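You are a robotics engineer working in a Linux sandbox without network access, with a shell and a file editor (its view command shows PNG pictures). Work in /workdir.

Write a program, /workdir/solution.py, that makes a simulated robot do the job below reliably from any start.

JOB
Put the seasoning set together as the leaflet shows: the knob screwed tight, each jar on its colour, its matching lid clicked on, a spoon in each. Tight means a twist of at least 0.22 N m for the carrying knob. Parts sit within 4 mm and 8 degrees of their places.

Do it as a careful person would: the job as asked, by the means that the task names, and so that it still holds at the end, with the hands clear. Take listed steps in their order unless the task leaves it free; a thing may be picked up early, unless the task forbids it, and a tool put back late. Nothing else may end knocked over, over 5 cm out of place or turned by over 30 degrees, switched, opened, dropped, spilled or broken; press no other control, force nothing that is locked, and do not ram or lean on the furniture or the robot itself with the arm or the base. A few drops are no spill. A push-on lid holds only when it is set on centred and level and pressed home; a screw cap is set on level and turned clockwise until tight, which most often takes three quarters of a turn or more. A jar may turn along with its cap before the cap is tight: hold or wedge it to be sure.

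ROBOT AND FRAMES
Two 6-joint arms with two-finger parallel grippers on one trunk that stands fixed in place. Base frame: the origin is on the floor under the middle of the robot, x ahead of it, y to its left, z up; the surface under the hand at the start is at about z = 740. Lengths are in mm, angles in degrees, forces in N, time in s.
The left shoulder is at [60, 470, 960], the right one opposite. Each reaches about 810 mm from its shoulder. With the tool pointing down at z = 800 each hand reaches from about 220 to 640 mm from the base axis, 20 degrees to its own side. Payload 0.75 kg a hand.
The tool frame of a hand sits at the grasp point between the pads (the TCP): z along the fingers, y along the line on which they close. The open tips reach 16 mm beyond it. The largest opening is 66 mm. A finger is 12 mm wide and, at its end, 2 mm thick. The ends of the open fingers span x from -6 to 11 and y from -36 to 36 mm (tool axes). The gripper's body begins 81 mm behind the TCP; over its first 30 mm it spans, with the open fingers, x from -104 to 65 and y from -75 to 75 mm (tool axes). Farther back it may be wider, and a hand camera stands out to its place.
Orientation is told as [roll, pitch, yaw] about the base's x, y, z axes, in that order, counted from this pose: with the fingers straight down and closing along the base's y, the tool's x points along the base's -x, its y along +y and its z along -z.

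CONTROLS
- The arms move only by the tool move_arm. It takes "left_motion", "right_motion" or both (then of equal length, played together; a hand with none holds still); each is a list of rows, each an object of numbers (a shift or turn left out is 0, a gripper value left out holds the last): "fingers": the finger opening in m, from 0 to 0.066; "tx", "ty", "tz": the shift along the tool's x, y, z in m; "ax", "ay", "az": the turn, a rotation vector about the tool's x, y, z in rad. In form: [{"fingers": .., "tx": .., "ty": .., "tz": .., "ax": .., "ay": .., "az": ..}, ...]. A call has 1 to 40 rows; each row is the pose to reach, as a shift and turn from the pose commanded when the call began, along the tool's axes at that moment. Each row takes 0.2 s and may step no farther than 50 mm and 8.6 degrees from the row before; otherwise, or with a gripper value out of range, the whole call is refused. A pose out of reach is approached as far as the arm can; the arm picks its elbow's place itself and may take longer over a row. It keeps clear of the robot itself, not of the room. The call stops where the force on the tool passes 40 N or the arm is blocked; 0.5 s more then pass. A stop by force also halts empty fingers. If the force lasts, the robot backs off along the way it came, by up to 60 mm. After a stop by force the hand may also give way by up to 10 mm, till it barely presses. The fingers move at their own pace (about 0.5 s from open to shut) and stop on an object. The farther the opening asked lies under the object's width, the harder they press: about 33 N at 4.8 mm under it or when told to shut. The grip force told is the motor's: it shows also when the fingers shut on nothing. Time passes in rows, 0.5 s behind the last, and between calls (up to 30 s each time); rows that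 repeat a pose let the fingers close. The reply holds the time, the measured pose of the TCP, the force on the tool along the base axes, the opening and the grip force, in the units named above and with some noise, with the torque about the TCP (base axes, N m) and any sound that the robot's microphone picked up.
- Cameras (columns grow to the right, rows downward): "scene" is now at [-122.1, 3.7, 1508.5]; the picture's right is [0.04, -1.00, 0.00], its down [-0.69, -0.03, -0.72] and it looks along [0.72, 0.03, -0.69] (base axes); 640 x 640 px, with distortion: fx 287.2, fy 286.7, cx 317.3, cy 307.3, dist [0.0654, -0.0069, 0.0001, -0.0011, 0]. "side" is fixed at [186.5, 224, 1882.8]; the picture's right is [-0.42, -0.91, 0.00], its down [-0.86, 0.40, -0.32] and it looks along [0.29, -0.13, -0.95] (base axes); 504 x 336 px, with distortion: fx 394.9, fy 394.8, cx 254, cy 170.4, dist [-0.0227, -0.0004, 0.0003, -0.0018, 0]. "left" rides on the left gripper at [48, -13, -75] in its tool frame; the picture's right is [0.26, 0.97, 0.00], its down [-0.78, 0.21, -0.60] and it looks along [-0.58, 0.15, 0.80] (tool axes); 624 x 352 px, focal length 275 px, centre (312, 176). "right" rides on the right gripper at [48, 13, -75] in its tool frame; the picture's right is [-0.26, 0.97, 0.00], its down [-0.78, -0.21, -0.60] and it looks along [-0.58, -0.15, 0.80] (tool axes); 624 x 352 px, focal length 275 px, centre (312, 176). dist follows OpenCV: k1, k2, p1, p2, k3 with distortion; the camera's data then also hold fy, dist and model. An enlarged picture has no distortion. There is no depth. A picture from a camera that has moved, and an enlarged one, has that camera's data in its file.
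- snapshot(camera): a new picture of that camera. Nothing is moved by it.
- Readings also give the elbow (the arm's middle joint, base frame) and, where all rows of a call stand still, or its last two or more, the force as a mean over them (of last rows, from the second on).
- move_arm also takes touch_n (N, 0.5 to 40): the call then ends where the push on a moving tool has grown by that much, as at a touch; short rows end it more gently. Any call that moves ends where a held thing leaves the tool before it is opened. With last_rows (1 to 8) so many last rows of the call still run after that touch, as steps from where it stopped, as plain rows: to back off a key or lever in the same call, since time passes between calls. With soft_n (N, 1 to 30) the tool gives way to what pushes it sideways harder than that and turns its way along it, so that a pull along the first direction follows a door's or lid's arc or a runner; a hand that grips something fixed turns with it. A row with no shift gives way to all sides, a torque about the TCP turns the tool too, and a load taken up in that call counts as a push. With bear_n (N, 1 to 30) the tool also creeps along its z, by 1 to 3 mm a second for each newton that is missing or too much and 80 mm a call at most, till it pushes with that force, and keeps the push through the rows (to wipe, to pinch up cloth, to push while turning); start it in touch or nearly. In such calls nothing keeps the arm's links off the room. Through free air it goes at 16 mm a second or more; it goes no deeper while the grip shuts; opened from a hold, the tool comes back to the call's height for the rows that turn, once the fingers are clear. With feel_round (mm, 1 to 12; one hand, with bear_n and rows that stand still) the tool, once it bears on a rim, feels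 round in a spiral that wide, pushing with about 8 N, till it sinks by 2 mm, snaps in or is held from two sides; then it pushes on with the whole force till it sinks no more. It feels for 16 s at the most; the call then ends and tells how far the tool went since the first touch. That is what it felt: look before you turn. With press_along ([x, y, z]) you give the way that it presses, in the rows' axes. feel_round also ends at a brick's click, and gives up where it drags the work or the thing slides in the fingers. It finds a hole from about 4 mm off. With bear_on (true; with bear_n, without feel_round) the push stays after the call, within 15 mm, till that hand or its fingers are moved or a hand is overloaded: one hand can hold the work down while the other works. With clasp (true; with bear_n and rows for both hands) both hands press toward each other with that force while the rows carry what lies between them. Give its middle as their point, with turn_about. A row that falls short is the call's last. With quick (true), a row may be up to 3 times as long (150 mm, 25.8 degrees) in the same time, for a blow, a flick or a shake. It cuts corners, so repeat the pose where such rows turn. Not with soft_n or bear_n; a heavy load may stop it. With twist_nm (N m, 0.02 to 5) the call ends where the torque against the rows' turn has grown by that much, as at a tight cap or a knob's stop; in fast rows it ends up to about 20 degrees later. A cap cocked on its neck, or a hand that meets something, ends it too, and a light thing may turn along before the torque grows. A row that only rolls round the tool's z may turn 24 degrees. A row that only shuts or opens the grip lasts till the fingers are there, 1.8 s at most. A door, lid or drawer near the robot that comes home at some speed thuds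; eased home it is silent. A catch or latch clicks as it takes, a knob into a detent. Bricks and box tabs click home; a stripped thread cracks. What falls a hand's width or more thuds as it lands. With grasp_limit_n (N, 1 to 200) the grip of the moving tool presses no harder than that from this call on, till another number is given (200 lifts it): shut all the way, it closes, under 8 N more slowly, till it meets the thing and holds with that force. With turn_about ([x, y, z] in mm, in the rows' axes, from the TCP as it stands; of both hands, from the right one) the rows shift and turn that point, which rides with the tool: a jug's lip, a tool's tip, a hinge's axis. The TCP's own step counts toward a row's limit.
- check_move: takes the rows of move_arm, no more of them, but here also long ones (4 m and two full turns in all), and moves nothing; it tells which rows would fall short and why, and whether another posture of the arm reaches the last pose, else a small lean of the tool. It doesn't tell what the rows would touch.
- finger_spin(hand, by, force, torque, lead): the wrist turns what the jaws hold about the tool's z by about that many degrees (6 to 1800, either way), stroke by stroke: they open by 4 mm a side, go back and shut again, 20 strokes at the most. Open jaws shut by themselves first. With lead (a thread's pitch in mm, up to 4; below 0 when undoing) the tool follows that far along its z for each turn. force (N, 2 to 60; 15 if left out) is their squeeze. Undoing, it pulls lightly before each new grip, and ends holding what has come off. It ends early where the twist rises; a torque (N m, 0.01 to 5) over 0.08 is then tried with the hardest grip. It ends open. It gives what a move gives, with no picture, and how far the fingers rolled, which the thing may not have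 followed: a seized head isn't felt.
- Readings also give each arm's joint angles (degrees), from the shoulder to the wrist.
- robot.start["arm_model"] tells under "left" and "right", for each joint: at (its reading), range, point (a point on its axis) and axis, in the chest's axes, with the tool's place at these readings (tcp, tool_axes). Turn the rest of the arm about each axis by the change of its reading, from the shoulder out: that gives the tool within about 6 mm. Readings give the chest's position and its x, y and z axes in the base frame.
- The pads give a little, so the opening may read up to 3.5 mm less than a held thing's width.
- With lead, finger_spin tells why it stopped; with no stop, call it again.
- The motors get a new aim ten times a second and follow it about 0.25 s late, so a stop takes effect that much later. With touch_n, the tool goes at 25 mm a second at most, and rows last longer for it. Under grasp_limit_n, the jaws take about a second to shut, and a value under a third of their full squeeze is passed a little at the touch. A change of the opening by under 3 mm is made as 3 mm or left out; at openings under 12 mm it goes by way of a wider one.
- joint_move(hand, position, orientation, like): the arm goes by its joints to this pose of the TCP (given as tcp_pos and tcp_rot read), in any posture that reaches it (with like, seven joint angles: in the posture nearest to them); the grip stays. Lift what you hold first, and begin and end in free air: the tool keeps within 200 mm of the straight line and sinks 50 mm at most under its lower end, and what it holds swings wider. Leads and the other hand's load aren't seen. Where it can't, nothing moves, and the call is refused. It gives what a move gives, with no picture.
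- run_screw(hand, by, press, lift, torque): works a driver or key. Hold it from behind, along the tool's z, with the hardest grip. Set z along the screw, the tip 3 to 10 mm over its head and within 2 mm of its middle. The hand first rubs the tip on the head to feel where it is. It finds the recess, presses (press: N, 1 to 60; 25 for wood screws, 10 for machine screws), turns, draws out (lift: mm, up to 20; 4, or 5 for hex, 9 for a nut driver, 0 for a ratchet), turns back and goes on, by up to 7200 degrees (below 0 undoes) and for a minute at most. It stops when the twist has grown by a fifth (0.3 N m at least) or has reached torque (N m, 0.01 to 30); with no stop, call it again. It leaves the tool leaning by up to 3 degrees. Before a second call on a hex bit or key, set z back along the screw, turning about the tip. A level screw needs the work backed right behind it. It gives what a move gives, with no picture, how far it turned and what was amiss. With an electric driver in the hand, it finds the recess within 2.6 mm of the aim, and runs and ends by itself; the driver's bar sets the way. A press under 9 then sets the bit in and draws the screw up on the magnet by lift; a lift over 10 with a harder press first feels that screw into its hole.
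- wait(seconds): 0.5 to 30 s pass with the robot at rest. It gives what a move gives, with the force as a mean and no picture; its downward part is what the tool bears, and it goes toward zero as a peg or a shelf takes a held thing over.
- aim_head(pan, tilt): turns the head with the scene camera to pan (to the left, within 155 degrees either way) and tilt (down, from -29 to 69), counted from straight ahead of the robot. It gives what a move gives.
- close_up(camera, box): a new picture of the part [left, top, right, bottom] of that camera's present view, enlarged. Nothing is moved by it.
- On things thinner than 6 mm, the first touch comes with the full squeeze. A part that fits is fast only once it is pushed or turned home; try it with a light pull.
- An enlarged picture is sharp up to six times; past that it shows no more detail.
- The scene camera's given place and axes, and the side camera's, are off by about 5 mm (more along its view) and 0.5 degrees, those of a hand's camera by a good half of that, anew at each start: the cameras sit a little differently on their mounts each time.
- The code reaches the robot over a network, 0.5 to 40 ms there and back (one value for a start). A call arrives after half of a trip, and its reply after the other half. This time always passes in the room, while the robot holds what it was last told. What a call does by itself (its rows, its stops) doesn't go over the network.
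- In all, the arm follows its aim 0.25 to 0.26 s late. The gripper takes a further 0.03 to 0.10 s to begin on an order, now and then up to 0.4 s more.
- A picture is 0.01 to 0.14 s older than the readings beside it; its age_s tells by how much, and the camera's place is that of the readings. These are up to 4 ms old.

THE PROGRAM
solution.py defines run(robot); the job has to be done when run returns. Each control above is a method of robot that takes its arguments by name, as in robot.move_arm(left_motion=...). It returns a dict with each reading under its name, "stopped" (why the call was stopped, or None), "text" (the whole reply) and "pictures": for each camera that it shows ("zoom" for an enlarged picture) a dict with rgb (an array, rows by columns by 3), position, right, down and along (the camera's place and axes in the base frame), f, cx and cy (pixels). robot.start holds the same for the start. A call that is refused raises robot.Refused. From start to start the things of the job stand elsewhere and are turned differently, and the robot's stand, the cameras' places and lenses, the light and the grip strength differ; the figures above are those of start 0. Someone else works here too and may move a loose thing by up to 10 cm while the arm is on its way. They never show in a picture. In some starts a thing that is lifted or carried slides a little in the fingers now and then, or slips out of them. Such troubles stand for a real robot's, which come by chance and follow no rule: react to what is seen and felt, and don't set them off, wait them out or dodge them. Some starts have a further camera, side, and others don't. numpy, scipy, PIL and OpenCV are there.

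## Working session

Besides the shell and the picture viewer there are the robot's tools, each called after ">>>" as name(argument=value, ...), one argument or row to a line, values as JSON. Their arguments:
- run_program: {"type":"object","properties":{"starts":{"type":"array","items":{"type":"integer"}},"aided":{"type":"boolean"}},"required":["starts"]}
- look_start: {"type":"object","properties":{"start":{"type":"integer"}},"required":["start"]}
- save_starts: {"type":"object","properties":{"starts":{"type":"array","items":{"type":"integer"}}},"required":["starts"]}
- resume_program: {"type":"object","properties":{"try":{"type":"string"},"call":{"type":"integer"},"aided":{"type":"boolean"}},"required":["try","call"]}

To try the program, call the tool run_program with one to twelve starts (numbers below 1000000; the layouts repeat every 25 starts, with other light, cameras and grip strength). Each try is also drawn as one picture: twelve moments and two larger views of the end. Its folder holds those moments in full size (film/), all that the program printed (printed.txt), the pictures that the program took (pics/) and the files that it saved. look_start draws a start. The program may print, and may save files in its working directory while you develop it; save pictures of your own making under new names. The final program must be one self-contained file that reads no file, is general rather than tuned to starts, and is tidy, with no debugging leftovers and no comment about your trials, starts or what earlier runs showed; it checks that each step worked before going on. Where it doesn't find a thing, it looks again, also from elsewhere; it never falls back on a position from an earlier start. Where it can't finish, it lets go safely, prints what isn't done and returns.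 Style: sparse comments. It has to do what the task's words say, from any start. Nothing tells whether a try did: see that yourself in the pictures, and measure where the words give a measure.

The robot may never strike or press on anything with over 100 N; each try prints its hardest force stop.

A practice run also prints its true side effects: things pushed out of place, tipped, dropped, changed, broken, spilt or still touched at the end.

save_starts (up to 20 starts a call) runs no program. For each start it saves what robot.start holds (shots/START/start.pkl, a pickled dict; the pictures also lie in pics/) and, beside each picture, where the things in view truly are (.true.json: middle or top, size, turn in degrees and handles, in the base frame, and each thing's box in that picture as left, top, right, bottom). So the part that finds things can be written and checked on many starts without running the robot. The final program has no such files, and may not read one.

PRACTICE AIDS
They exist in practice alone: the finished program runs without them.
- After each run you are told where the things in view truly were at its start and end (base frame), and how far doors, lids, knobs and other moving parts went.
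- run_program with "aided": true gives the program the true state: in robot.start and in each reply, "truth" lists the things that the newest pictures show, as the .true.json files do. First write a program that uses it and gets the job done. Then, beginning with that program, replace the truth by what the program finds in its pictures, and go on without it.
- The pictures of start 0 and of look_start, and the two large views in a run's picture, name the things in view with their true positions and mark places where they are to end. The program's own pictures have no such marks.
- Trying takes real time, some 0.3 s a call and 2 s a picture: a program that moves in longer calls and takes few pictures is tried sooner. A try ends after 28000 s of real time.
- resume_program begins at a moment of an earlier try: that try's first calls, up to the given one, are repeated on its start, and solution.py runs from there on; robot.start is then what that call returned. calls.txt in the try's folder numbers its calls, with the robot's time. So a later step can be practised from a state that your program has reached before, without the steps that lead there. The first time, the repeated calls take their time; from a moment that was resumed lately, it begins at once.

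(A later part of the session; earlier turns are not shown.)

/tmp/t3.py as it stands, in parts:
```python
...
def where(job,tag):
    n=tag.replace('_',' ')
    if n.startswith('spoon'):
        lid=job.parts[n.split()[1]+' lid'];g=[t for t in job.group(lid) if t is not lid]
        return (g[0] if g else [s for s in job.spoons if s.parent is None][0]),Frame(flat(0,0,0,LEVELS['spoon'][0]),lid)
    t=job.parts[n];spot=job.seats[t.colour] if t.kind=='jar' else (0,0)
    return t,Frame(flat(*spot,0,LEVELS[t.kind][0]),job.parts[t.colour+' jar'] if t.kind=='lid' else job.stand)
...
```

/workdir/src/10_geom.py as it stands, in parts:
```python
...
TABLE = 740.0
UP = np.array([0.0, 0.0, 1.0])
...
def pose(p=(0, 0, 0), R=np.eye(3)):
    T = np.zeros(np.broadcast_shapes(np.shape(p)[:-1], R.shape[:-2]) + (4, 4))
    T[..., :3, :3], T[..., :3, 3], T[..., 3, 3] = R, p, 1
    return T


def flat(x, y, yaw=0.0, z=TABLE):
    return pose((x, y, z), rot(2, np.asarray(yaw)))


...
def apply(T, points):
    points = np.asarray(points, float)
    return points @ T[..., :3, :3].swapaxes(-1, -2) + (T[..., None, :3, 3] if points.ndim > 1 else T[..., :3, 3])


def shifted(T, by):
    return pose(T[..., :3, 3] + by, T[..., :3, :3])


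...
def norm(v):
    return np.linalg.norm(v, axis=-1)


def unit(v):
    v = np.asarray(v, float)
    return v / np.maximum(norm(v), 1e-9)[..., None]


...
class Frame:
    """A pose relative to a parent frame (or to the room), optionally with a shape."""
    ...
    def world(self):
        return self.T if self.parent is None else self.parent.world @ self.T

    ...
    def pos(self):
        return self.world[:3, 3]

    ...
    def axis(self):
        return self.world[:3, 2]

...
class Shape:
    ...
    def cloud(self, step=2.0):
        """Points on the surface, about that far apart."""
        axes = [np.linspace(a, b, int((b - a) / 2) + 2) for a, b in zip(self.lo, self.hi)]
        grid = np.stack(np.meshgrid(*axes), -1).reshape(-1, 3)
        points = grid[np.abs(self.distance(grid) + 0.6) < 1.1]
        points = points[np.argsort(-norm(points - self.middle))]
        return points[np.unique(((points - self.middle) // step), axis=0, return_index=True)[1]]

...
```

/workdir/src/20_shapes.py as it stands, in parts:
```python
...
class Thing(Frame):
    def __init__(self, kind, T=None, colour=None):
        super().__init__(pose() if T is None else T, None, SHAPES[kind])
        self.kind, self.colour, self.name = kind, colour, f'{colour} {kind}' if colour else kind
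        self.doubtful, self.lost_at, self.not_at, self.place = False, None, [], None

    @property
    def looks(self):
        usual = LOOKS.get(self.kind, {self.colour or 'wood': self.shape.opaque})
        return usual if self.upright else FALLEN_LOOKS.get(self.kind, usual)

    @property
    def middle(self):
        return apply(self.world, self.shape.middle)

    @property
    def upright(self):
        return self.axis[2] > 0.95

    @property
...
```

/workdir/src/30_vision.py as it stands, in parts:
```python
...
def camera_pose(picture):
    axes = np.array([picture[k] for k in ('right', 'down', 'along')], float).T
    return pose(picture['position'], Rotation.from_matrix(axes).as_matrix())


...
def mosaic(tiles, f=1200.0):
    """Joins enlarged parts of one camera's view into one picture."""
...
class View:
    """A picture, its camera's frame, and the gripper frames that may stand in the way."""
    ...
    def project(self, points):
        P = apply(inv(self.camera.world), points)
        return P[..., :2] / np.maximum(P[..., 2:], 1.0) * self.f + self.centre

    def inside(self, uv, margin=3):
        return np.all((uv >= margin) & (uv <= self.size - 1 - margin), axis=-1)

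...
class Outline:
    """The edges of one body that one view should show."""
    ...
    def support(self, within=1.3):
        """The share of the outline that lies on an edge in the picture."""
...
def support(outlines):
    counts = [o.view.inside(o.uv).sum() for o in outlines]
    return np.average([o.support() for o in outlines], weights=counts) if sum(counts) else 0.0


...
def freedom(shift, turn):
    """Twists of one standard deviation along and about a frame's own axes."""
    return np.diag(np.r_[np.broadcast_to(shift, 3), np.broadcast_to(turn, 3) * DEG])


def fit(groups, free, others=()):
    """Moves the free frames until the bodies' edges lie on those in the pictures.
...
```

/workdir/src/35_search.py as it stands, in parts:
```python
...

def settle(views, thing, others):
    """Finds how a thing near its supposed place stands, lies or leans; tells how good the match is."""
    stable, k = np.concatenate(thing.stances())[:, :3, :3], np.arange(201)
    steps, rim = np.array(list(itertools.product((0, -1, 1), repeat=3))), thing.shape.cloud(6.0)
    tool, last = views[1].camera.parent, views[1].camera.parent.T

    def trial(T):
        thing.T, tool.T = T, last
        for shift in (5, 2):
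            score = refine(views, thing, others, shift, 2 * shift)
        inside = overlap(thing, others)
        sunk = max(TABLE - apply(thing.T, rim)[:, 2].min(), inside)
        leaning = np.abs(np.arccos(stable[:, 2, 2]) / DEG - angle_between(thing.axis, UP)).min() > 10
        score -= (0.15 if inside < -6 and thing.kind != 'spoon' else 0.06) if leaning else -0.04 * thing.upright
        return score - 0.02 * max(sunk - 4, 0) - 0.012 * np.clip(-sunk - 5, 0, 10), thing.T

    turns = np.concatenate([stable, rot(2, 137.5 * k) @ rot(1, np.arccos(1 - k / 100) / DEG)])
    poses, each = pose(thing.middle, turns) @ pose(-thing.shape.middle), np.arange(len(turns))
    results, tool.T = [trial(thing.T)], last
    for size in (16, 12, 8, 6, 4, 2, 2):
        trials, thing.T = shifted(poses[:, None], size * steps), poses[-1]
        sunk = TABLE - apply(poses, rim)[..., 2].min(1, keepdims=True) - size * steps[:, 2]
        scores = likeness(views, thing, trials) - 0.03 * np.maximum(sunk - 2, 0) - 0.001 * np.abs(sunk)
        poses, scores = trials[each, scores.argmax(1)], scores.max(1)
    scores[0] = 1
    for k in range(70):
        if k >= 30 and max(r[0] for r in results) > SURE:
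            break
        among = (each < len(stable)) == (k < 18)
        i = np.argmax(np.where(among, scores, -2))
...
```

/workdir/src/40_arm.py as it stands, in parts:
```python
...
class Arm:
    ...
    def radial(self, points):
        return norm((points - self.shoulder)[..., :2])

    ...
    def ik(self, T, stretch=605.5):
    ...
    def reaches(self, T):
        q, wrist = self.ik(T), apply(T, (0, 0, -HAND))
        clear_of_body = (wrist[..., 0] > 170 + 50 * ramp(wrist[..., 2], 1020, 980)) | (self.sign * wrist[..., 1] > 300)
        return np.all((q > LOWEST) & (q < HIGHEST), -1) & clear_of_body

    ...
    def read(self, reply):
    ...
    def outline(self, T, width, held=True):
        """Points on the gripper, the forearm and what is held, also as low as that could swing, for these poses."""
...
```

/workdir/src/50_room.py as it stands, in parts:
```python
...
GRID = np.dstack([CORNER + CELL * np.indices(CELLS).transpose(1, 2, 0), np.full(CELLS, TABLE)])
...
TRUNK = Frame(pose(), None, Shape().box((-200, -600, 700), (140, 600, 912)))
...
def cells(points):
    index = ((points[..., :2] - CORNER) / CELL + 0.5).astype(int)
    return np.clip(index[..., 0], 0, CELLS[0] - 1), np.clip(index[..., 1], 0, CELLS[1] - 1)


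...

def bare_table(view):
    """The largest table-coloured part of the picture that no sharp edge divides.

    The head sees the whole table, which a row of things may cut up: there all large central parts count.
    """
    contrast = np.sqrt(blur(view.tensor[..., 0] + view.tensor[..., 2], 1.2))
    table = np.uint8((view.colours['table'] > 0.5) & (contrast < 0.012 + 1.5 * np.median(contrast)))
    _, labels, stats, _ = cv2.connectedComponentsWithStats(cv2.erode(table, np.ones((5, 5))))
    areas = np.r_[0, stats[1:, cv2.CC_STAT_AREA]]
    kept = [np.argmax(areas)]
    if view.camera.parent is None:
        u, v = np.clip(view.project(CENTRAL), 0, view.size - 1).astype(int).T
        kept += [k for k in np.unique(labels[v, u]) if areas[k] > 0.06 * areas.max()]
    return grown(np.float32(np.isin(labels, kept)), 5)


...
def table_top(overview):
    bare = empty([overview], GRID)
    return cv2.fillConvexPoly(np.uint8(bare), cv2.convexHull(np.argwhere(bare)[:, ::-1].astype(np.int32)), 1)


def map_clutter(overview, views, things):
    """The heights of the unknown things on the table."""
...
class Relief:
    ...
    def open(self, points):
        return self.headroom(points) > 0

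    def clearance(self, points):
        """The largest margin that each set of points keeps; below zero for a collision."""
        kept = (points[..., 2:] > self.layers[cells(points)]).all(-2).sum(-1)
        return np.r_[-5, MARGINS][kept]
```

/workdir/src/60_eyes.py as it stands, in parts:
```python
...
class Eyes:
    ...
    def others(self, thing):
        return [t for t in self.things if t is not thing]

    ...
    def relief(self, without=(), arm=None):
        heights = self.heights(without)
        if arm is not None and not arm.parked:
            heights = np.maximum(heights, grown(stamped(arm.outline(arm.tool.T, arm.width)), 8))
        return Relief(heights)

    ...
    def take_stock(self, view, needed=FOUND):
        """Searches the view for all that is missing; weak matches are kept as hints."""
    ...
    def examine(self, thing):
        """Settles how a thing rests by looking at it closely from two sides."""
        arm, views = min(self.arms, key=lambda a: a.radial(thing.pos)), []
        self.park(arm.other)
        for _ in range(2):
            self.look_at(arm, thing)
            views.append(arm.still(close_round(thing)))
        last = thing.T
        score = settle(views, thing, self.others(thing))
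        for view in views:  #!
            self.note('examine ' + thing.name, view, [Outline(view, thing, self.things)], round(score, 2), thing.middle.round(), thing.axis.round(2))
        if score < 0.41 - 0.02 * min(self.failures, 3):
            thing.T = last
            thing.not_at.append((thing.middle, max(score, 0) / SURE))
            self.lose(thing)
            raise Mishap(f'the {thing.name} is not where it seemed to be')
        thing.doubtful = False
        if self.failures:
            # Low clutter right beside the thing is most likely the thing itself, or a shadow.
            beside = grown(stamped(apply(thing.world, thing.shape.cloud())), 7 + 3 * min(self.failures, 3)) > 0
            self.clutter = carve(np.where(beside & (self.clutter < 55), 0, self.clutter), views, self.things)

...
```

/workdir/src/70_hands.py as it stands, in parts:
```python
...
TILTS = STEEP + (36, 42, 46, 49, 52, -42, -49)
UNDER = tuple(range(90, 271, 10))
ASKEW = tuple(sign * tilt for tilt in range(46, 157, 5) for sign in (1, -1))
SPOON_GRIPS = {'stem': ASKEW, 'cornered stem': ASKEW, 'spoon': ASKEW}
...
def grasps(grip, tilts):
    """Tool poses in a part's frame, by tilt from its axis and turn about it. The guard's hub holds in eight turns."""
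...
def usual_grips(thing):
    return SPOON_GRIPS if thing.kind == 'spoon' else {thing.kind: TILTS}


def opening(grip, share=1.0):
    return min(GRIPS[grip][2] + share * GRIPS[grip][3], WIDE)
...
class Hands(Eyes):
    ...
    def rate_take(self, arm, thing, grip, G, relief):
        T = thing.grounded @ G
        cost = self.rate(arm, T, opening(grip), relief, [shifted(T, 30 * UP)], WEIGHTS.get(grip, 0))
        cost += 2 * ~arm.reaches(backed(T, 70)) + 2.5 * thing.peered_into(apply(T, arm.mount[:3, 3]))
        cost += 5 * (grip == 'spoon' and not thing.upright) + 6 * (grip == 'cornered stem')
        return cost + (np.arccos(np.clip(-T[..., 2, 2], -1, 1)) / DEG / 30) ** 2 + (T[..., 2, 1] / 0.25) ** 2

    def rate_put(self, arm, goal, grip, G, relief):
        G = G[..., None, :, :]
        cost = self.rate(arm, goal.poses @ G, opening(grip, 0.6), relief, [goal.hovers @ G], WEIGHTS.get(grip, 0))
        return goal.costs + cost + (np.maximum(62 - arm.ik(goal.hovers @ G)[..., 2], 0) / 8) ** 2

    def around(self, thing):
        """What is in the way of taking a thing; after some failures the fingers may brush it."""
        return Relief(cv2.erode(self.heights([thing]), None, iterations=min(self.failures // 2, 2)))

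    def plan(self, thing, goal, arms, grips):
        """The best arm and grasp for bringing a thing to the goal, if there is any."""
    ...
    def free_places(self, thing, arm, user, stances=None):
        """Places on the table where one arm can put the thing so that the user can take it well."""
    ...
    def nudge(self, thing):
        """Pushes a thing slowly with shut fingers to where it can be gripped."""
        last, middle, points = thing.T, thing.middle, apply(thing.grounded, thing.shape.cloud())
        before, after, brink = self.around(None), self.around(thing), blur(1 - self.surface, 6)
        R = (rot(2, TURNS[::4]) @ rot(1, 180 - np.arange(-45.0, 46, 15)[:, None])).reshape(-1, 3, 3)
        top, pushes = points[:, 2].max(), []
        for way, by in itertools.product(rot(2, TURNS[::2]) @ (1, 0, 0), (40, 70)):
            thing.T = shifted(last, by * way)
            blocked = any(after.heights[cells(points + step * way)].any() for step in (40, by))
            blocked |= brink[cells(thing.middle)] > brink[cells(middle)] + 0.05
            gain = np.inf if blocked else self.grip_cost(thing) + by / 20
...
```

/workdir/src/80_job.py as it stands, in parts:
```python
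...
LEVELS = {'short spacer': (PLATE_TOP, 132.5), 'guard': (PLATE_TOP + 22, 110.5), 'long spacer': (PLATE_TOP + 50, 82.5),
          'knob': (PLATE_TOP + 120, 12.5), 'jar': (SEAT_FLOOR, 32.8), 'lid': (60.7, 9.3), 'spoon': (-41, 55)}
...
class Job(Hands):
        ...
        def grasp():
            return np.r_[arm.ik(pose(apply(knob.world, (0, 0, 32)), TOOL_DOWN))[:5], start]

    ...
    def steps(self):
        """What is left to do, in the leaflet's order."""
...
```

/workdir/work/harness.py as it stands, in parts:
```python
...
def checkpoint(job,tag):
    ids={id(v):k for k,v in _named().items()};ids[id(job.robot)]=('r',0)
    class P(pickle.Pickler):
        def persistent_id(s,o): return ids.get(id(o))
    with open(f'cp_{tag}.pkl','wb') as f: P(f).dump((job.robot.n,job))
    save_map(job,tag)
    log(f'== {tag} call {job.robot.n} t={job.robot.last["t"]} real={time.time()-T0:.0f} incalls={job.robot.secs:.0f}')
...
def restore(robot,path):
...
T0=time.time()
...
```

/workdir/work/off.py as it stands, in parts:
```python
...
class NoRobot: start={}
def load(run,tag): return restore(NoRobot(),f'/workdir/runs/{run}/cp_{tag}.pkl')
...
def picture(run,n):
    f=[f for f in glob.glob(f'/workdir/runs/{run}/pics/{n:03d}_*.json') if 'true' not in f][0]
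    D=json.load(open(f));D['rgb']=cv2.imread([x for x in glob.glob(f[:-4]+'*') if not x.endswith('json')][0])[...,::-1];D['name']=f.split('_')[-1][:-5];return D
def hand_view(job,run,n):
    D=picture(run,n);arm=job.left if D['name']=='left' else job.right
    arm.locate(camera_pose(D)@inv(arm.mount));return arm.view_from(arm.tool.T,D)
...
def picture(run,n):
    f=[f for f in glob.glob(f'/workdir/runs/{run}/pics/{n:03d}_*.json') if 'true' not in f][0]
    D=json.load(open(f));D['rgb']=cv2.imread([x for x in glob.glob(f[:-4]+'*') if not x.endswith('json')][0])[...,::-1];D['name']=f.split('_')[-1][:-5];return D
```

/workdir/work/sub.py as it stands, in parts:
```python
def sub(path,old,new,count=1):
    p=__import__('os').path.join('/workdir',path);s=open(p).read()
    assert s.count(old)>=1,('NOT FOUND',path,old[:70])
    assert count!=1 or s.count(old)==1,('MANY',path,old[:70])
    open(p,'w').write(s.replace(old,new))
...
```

View /tmp/m.png

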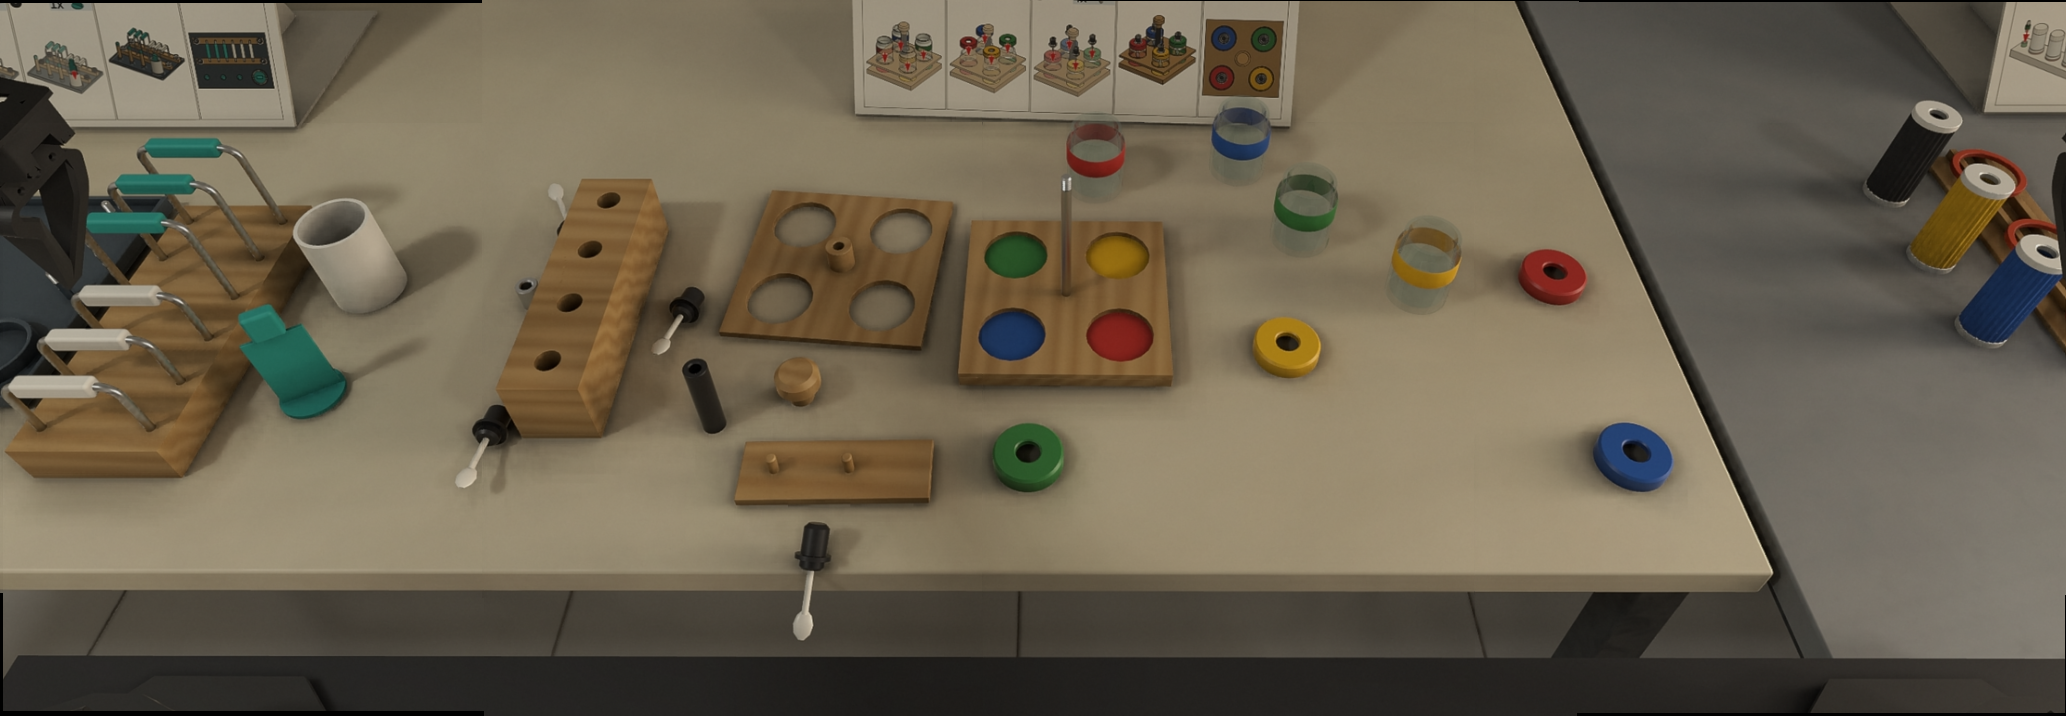

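```bash
cd /workdir; cat > work/o16.py <<'E'
exec(open('/workdir/work/off.py').read())
run='067_start16'
job=load('066_start151','finding_the_stand')
job.head=Frame(camera_pose(picture(run,7)))
view=View(mosaic([picture(run,8+k) for k in range(8)]),job.head,[TRUNK])
job.things,job.missing=[],list(job.stock)
for t in job.stock: t.parent=None;t.doubtful,t.lost_at,t.not_at=False,None,[]
job.robot.n=0
job.surface=table_top(view); job.clutter*=0
open('log.txt','w')
job.take_stock(view)
for t in job.things: print(t.name,t.middle.round(),t.axis.round(2),t.doubtful)
print('missing',[t.name for t in job.missing], open('log.txt').read())
job.clutter=map_clutter(view,[],job.things)
job.robot.last={'t':0}
checkpoint(job,'s16')
print('edge x', GRID[job.surface[:,cells(np.array([0,175.,0]))[1]]>0,0,0].min())
E
python3 work/o16.py; cp /tmp/off/map_s16.png /tmp/m.png
```

```text
stand [528.  -6. 819.] [-0.01  0.    1.  ] False
rack [511. 378. 771.] [-0.01  0.    1.  ] False
guard [575. 186. 754.] [-0.01  0.    1.  ] False
peg board [368. 164. 752.] [-0.01 -0.    1.  ] False
red lid [ 560. -420.  747.] [-0.  0.  1.] False
yellow lid [ 483. -184.  747.] [-0.  0.  1.] False
green lid [379.  22. 747.] [-0.  0.  1.] False
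blue lid [ 380. -427.  747.] [-0.  0.  1.] False
red jar [679. -33. 775.] [0. 0. 1.] False
yellow jar [ 548. -302.  775.] [-0.  0.  1.] False
green jar [ 612. -212.  775.] [-0.  0.  1.] False
blue jar [ 702. -167.  775.] [0. 0. 1.] False
knob [439. 201. 756.] [0. 0. 1.] False
long spacer [414. 264. 775.] [-0.  0.  1.] False
spoon [381. 427. 755.] [ 0.98  0.03 -0.2 ] False
spoon [500. 310. 755.] [ 0.97 -0.13 -0.19] False
spoon [271. 168. 756.] [ 0.98  0.05 -0.19] True
short spacer [536. 441. 751.] [-0.  0.  1.] False
missing ['spoon'] [0] found stand 0.88 [528.  -6. 819.] 0.77
[0] found rack 0.9 [511. 378. 771.] 0.65
[0] found guard 0.89 [575. 186. 754.] 0.72
[0] found peg board 0.94 [368. 164. 752.] 0.83
[0] found red lid 0.91 [ 560. -420.  747.] 0.79
[0] found yellow lid 0.9 [ 483. -184.  747.] 0.81
[0] found green lid 0.92 [379.  22. 747.] 0.83
[0] found blue lid 0.9 [ 380. -427.  747.] 0.81
[0] found red jar 0.65 [679. -33. 775.] 0.66
[0] found yellow jar 0.79 [ 548. -302.  775.] 0.67
[0] found green jar 0.7 [ 612. -212.  775.] 0.65
[0] found blue jar 0.66 [ 702. -167.  775.] 0.64
[0] found knob 0.8 [439. 201. 756.] 0.76
[0] found long spacer 0.87 [414. 264. 775.] 0.75
[0] found spoon 0.72 [381. 427. 755.] 0.7
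[0] found spoon 0.72 [500. 310. 755.] 0.69
[0] found spoon 0.55 [271. 168. 756.] 0.54
[0] found short spacer 0.67 [536. 441. 751.] 0.69

edge x 290.0
```

View /tmp/m.png

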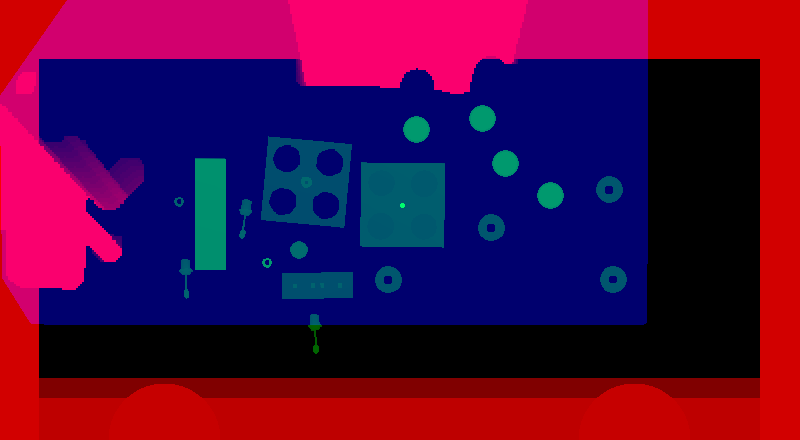

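```bash
cd /workdir; cat > work/o16b.py <<'E'
exec(open('/workdir/work/off.py').read())
run='067_start16'
job=restore(NoRobot(),'/tmp/off/cp_s16.pkl')
ims=[]
for f in sorted(glob.glob(f'/workdir/runs/{run}/pics/*_left.png')+glob.glob(f'/workdir/runs/{run}/pics/*_right.png')):
    n=int(os.path.basename(f)[:3]);D=picture(run,n)
    v=View(D,Frame(camera_pose(D)));p=np.array([273,175,741.])
    if v.inside(v.project(p),10) and norm(p-v.camera.pos)<330 and (p-v.camera.pos)@v.camera.axis>0:
        print(n,D['name'],v.camera.pos.round(),v.project(p).round())
        im=np.ascontiguousarray(D['rgb'][...,::-1]);cv2.putText(im,str(n),(5,20),0,.7,(0,0,255),2);ims.append(im)
ims=ims[:6]
while len(ims)%2: ims.append(ims[0]*0)
cv2.imwrite('/tmp/m.png',np.vstack([np.hstack(ims[i:i+2]) for i in range(0,len(ims),2)]))
# far jar
jar=job.parts['red jar'];jar.T=flat(666,-28)
for n,p in (('green jar',(599,-206)),('blue jar',(688,-160)),('yellow jar',(536,-295))): job.parts[n].T=flat(*p)
job.stand.T=flat(388,-108,6)
for n in ('short spacer','guard','long spacer','knob'):
    t=job.parts[n];t.parent=job.stand;t.T=flat(0,0,0,LEVELS[n][0])
job.parts['yellow lid'].T=flat(434,-290);job.parts['green lid'].T=flat(460,-384)
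arm=job.right;relief=job.around(jar)
for tilt in (46,49,52,56,60,65,70,75,80,-49,-52,-56,-60,-65,-70,-75,-80):
    G=grasps('jar',[tilt]);c=job.rate_take(arm,jar,'jar',G,relief)[0];T=jar.world@G[0];r=arm.reaches(T)
    k=np.argmin(c);print(tilt,r.sum(),c.min().round(1),arm.ik(T[k]).round() if np.isfinite(c.min()) else (relief.clearance(arm.outline(T[r],66,False)) if r.any() else '', arm.ik(T[np.argmax(arm.ik(T)[:,2])]).round()))
E
python3 work/o16b.py
```

```text
72 left [218. 221. 954.] [314.  90.]
74 left [392. 207. 920.] [329.  78.]
87 left [214. 214. 984.] [321.  74.]
89 left [183.  41. 934.] [292.  58.]
190 right [258. -62. 898.] [471.  87.]
193 right [274. -35. 840.] [517. 121.]
198 right [284. -20. 829.] [540. 114.]
268 right [293.  -6. 944.] [472.  90.]
270 right [296.   0. 911.] [493. 103.]
275 right [301.   6. 893.] [513. 112.]
315 right [310.  12. 889.] [506. 170.]
317 right [309.  11. 882.] [513. 179.]
322 right [310.  10. 866.] [532. 199.]
46 0 inf ('', array([36., 75., 22.,  2., 37., -3.]))
49 0 inf ('', array([36., 71., 32.,  3., 28., -4.]))
52 0 inf ('', array([36., 69., 38.,  4., 21., -5.]))
56 3 6.4 [ 34.  68.  42.  34.  17. -39.]
60 2 7.1 [ 33.  67.  47.  56.  12. -61.]
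65 1 10.4 [ 41.  68.  48. -90.  16.  98.]
70 1 17.6 [  41.   68.   51. -115.   19.  122.]
75 0 inf ('', array([  36.,   68.,   56.,  174.,   19., -175.]))
80 0 inf ('', array([  36.,   70.,   56.,  176.,   26., -176.]))
-49 0 inf ('', array([ 36.,  70.,  36.,   3.,  26., 176.]))
-52 1 9.2 [  38.   68.   40.  -18.   21. -159.]
-56 2 9.3 [  38.   67.   45.  -29.   14. -147.]
-60 2 7.8 [ 33.  67.  48.  61.  12. 113.]
-65 2 inf (array([-5, -5]), array([ 36.,  66.,  53., 158.,   4.,  21.]))
-70 0 inf ('', array([ 36.,  67.,  55., 172.,  12.,   8.]))
-75 0 inf ('', array([ 36.,  68.,  56., 174.,  19.,   5.]))
-80 0 inf ('', array([ 36.,  70.,  56., 176.,  26.,   4.]))
```

View /tmp/m.png

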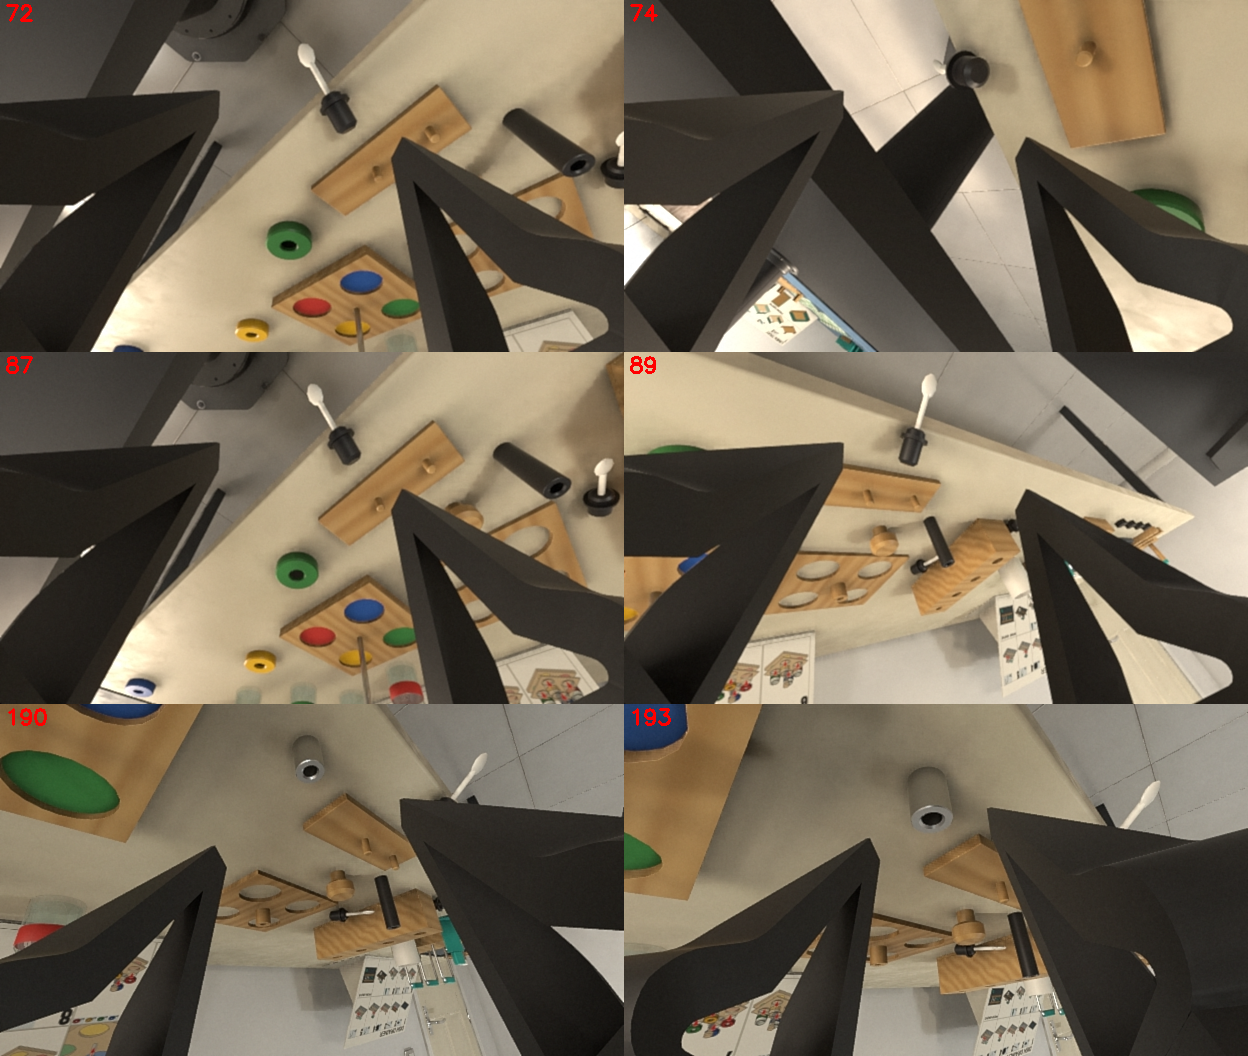

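```bash
cd /workdir; grep -n "grounded\|settle(" src/*.py; python3 - <<'E'
import sys,pickle,glob; sys.path.insert(0,'/workdir/work')
s=pickle.load(open(sorted(glob.glob('/workdir/shots/*/start.pkl'))[0],'rb'))
m=s['arm_model']['right']; print([j['range'] for j in (m['joints'] if 'joints' in m else m)] if not isinstance(m,dict) or 'joints' in m else m)
from sub import *
sub('src/20_shapes.py','''    @property
    def grounded(self):
        """Its pose without the few millimetres by which it seems to miss the table."""
        gap = apply(self.world, self.shape.cloud())[:, 2].min() - TABLE
        return shifted(self.world, -gap * UP * (gap < 4))
''','''    def grounded(self, surface):
        """Its pose without the few millimetres by which it seems to miss the table."""
        sunk = depth_in(surface, apply(self.world, self.shape.cloud()))
        return shifted(self.world, sunk * UP * (sunk > -4))
''')
sub('src/50_room.py','''def bare_table(view):''','''def depth_in(surface, points):
    """How deep a body's points reach into the table; what hangs over the edge does not count."""
    over = surface[cells(points)] > 0
    return np.where(over | ~over.any(-1, keepdims=True), TABLE - points[..., 2], -np.inf).max(-1)


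def bare_table(view):''')
sub('src/35_search.py','def settle(views, thing, others):','def settle(views, thing, others, surface):')
sub('src/35_search.py','sunk = max(TABLE - apply(thing.T, rim)[:, 2].min(), inside)','sunk = max(depth_in(surface, apply(thing.T, rim)), inside)')
sub('src/35_search.py','sunk = TABLE - apply(poses, rim)[..., 2].min(1, keepdims=True) - size * steps[:, 2]','sunk = depth_in(surface, apply(poses, rim))[:, None] - size * steps[:, 2]')
sub('src/60_eyes.py','settle(views, thing, self.others(thing))','settle(views, thing, self.others(thing), self.surface)')
sub('src/70_hands.py','T = thing.grounded @ G','T = thing.grounded(self.surface) @ G')
sub('src/70_hands.py','last, middle, points = thing.T, thing.middle, apply(thing.grounded, thing.shape.cloud())','last, middle, points = thing.T, thing.middle, apply(thing.grounded(self.surface), thing.shape.cloud())')
sub('src/70_hands.py','''UNDER = tuple''','''OUTSTRETCHED = (54, 56, 58, 60, 64, -52, -54, -56, -58, -60)
UNDER = tuple''')
sub('src/70_hands.py','''{thing.kind: TILTS}


''','''{thing.kind: TILTS + OUTSTRETCHED * bool(thing.upright)}


''')
E
cat > work/o16c.py <<'E'
exec(open('/workdir/work/off.py').read())
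run='067_start16'
job=restore(NoRobot(),'/tmp/off/cp_s16.pkl')
for a in job.arms: a.offset*=0
sp=[t for t in job.things if t.kind=='spoon'][2];T0=sp.T.copy()
ims=[]
for pair in ((72,74),(87,89)):
    views=[hand_view(job,run,n) for n in pair]
    for v in views:
        marks=[t for t in job.things if t.kind in('peg board','lid','guard','stand','knob','long spacer')]
        for r in (30,0): o,_=fit([(v,marks,r)],{v.camera.parent:freedom(10,3)},job.things)
        print('cal',round(support(o),2))
    keep=[v.camera.parent.T for v in views]
    for name,surf in (('old',job.surface*0),('new',job.surface)):
        sp.T=T0.copy()
        for v,T in zip(views,keep): v.camera.parent.T=T
        s=settle(views,sp,job.others(sp),surf)
        print(pair,name,round(s,2),sp.middle.round(),sp.axis.round(2),depth_in(job.surface,apply(sp.T,sp.shape.cloud())).round(1))
    for v in views:
        im=np.ascontiguousarray(v.rgb[...,::-1])
        for p in Outline(v,sp).uv: cv2.circle(im,tuple(int(x*16) for x in p),10,(0,255,0),-1,cv2.LINE_AA,4)
        ims.append(cv2.resize(im[:200,200:450],None,fx=3,fy=3))
cv2.imwrite('/tmp/m.png',np.vstack([np.hstack(ims[i:i+2]) for i in range(0,len(ims),2)]))
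p=job.plan(sp,None,[job.left],SPOON_GRIPS);print(p.cost,p.grip,(sp.world@p.grasp)[:3,2:].T.round(2))
g=job.free_places(sp,job.left,job.left);p=job.plan(sp,g,[job.left],SPOON_GRIPS);print(p.cost,p.grip,(sp.world@p.grasp)[:3,2:].T.round(2))
jar=job.parts['red jar']
for n,p in (('green jar',(599,-206)),('blue jar',(688,-160)),('yellow jar',(536,-295))): job.parts[n].T=flat(*p)
job.stand.T=flat(388,-108,6)
for n in ('short spacer','guard','long spacer','knob'):
    t=job.parts[n];t.parent=job.stand;t.T=flat(0,0,0,LEVELS[n][0])
job.parts['yellow lid'].T=flat(434,-290);job.parts['green lid'].T=flat(460,-384)
arm=job.right
for d in (-30,-20,-10,0,3,6,9):
    jar.T=flat(666+.8*d,-28+.6*d)
    g=job.free_places(jar,arm,arm);p=job.plan(jar,g,[arm],usual_grips(jar))
    print(arm.radial(jar.pos).round(),p and (round(p.cost,1),p.grasp[:3,2].round(2),arm.ik(jar.world@p.grasp).round()))
E
python3 work/o16c.py
```

```text
src/20_shapes.py:106:    def grounded(self):
src/35_search.py:97:def settle(views, thing, others):
src/60_eyes.py:237:        score = settle(views, thing, self.others(thing))
src/70_hands.py:52:        T = thing.grounded @ G
src/70_hands.py:383:        last, middle, points = thing.T, thing.middle, apply(thing.grounded, thing.shape.cloud())
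{'at': [42.11, 13.67, 0.0, 86.62, 0.0, 80.62, 41.86], 'range': [[-175.0, 175.0], [-104.0, 70.0], [0.0, 0.0], [2.0, 178.0], [-175.0, 175.0], [-105.0, 126.0], [-175.0, 175.0]], 'point': [[60.0, -470.0, -48.1], [60.0, -470.0, 0.0], [60.0, -470.0, 0.0], [155.5, -383.6, 277.4], [301.5, -251.7, 241.7], [374.5, -185.7, 223.8], [373.2, -186.8, 119.1]], 'axis': [[0.0, 0.0, 1.0], [-0.6706, 0.7418, 0.0], [0.0, 0.0, 0.0], [-0.6706, 0.7418, 0.0], [0.7299, 0.6598, -0.1787], [-0.6706, 0.7418, 0.0], [-0.0118, -0.0107, -0.9999]], 'slides': [False, False, False, False, False, False, False], 'tcp': [372.2, -187.8, 24.1], 'tool_axes': [[-0.9999, -0.0036, 0.0111], [-0.0037, 0.9999, -0.0107], [-0.011, -0.0107, -0.9999]]}
cal 0.84
cal 0.7
(72, 74) old 0.28 [281. 174. 752.] [ 0.95 -0.27 -0.17] 3.5
(72, 74) new 0.35 [282. 172. 742.] [ 0.76 -0.11  0.64] -2.4
cal 0.85
cal 0.78
(87, 89) old 0.33 [280. 162. 753.] [ 0.94  0.32 -0.13] 1.7
(87, 89) new 0.49 [283. 171. 738.] [ 0.79 -0.12  0.6 ] 2.7
5.441685100479209 spoon [[ -0.04  -0.04  -1.  ]
 [310.72 167.42 765.33]]Traceback (most recent call last):
  File "/workdir/work/o16c.py", line 25, in <module>
    g=job.free_places(sp,job.left,job.left);p=job.plan(sp,g,[job.left],SPOON_GRIPS);print(p.cost,p.grip,(sp.world@p.grasp)[:3,2:].T.round(2))
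                                                                                          ^^^^^^
AttributeError: 'NoneType' object has no attribute 'cost'
```

View /tmp/m.png

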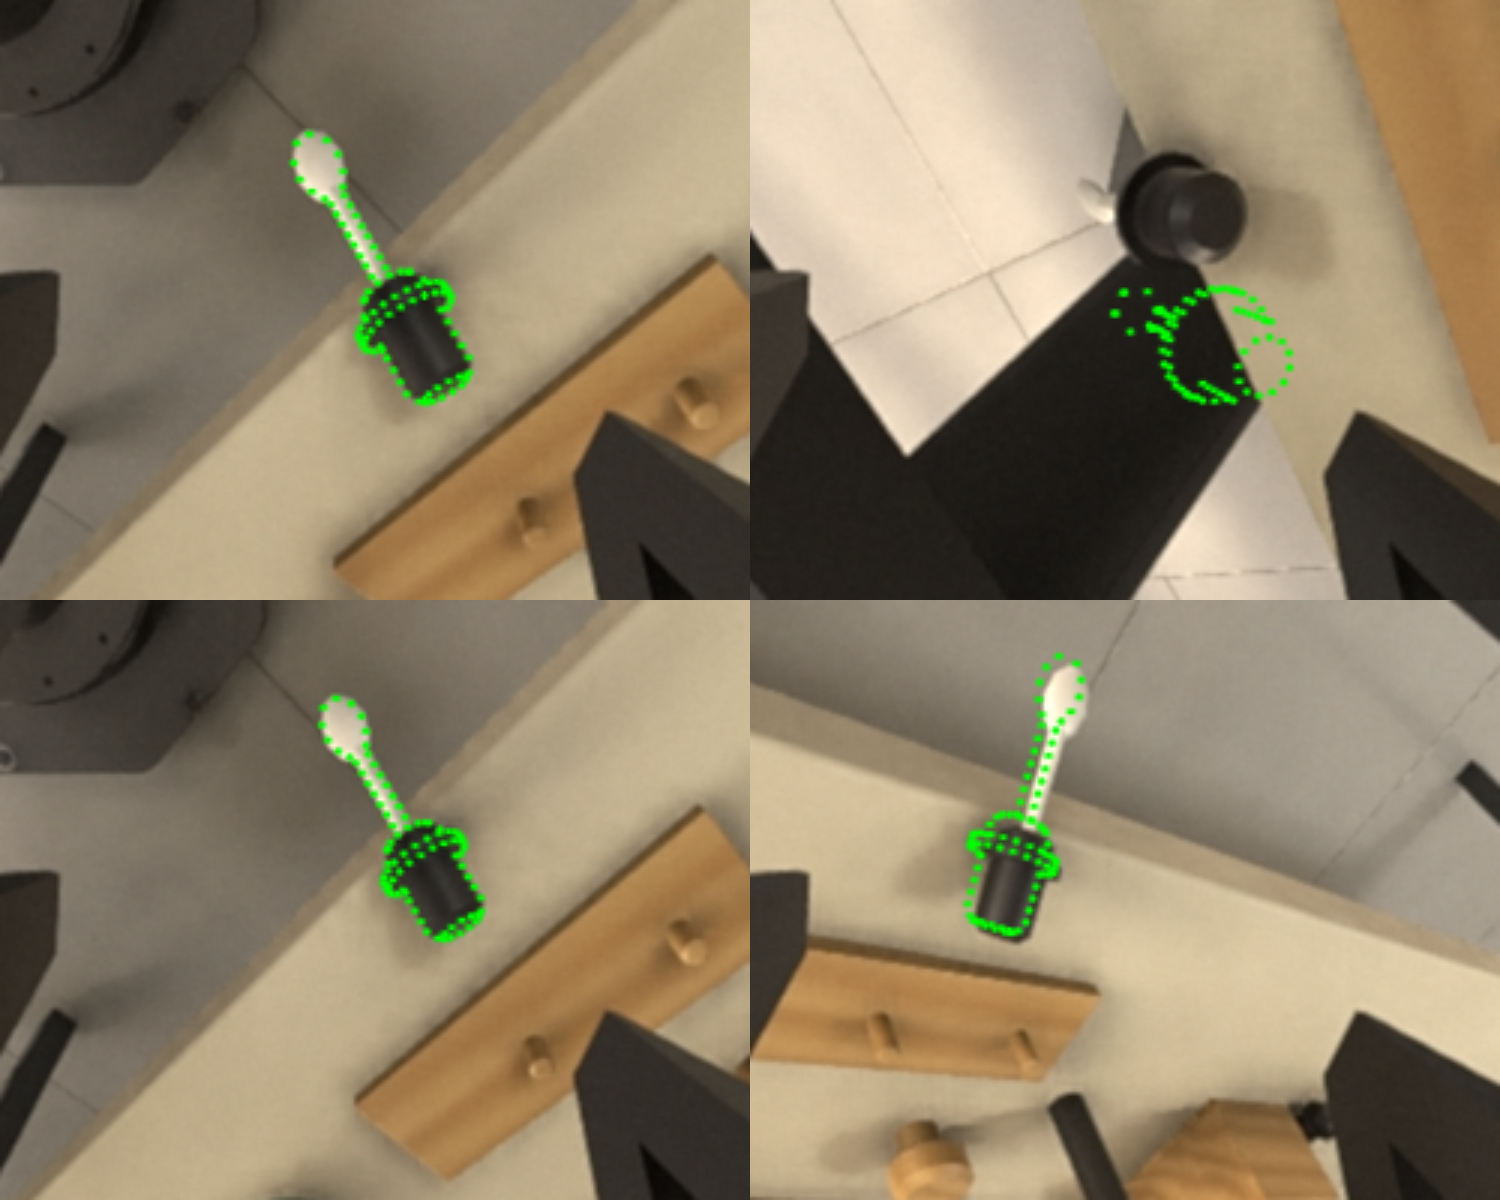

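```bash
cd /workdir; python3 - <<'E'
s=open('work/o16c.py').read()
a=s.index('ims=[]');b=s.index('p=job.plan(sp,None')
s=s[:a]+'''z=unit((0.79,-0.12,0.6));x=unit(np.cross(z,UP));sp.T=pose((283,171,738),np.c_[x,np.cross(z,x),z])@pose(-sp.shape.middle)
arm=job.left;g=job.free_places(sp,arm,arm);print(g.costs.round(1)[::18],g.poses[::18,:3,3].round());relief=job.around(sp)
for tilt in ASKEW:
    G=grasps('spoon',[tilt]);c=job.rate_take(arm,sp,'spoon',G,relief)[0];k=np.argmin(c)
    if np.isfinite(c[k]): print(tilt,c[k].round(1),(sp.world@G[0,k])[:3,2].round(2),job.rate_put(arm,g,'spoon',G[0,k],relief).min().round(1),arm.outline(g.poses[0]@G[0,k],30,False)[:,2].min().round(1))
'''+s[b:].replace("p=job.plan(sp,g,[job.left],SPOON_GRIPS);print(p.cost,p.grip,(sp.world@p.grasp)[:3,2:].T.round(2))","p=job.plan(sp,g,[job.left],SPOON_GRIPS);print(p and (p.cost,p.grip,(sp.world@p.grasp)[:3,2:].T.round(2)))")
open('work/o16d.py','w').write(s)
E
python3 work/o16d.py
```

```text
[ 4.   4.4  5.5  6.3  6.9 16.6] [[334. 512. 763.]
 [430. 488. 763.]
 [318. 304. 763.]
 [382. 496. 763.]
 [318. 560. 763.]
 [646. 464. 763.]]
46 5.5 [-0.12  0.02 -0.99] inf 658.8
-46 7.0 [-0.11  0.11 -0.99] inf 651.2
51 5.4 [-0.04  0.01 -1.  ] inf 659.9
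-51 6.8 [-0.02  0.11 -0.99] inf 651.4
56 5.5 [ 0.05 -0.01 -1.  ] inf 661.2
-56 6.7 [ 0.05 -0.01 -1.  ] inf 661.4
61 5.6 [ 0.14 -0.02 -0.99] inf 662.6
-61 7.2 [ 0.14 -0.02 -0.99] inf 662.8
66 5.9 [ 0.22 -0.03 -0.97] inf 664.0
-66 25.1 [ 0.03 -0.57 -0.82] inf 725.3
71 6.3 [ 0.3  -0.05 -0.95] inf 665.2
76 7.0 [ 0.38 -0.06 -0.92] inf 666.5
81 14.9 [ 0.43  0.54 -0.72] inf 579.8
5.430208496560665 spoon [[ -0.04   0.01  -1.  ]
 [310.8  166.78 765.5 ]]
None
720.0 (np.float64(8.9), array([ 0.65,  0.38, -0.66]), array([ 38.,  61.,  53., -19.,  19.,  23.]))
730.0 (np.float64(9.7), array([ 0.6 ,  0.46, -0.66]), array([36., 63., 47.,  4., 20., -5.]))
740.0 (np.float64(10.7), array([ 0.68,  0.39, -0.62]), array([ 38.,  66.,  45., -19.,  19.,  23.]))
750.0 (np.float64(12.2), array([ 0.57,  0.57, -0.59]), array([ 34.,  68.,  42.,  30.,  19., 145.]))
753.0 (np.float64(12.7), array([ 0.61,  0.61, -0.5 ]), array([ 33.,  68.,  46.,  57.,  12., 117.]))
756.0 None
759.0 None
```

```bash
cd /workdir; sed -i 's/x=unit(np.cross(z,UP));/x=unit(np.cross(z,np.cross(z,UP)));/' work/o16d.py; python3 work/o16d.py | head -24
```

```text
[ 4.   4.4  5.5  6.3  6.9 16.6] [[334. 512. 763.]
 [430. 488. 763.]
 [318. 304. 763.]
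 [382. 496. 763.]
 [318. 560. 763.]
 [646. 464. 763.]]
46 5.5 [-0.12  0.02 -0.99] inf 709.9
-46 7.0 [-0.11  0.11 -0.99] inf 739.8
51 5.4 [-0.04  0.01 -1.  ] inf 723.8
-51 6.8 [-0.02  0.11 -0.99] inf 739.8
56 5.5 [ 0.05 -0.01 -1.  ] inf 737.9
-56 6.7 [ 0.05 -0.01 -1.  ] 8.4 741.9
61 5.6 [ 0.14 -0.02 -0.99] 7.9 741.6
-61 7.2 [ 0.14 -0.02 -0.99] 8.3 741.7
66 5.9 [ 0.22 -0.03 -0.97] 7.6 741.5
-66 25.1 [ 0.03 -0.57 -0.82] inf 733.1
71 6.3 [ 0.3  -0.05 -0.95] 6.3 741.4
76 7.0 [ 0.38 -0.06 -0.92] 6.0 741.5
81 14.9 [ 0.43  0.54 -0.72] inf 733.0
5.430208496560664 spoon [[ -0.04   0.01  -1.  ]
 [310.8  166.78 765.5 ]]
(np.float64(12.680907390811253), 'spoon', array([[  0.3 ,  -0.05,  -0.95],
       [307.6 , 167.26, 766.1 ]]))
720.0 (np.float64(8.9), array([ 0.65,  0.38, -0.66]), array([ 38.,  61.,  53., -19.,  19.,  23.]))
```

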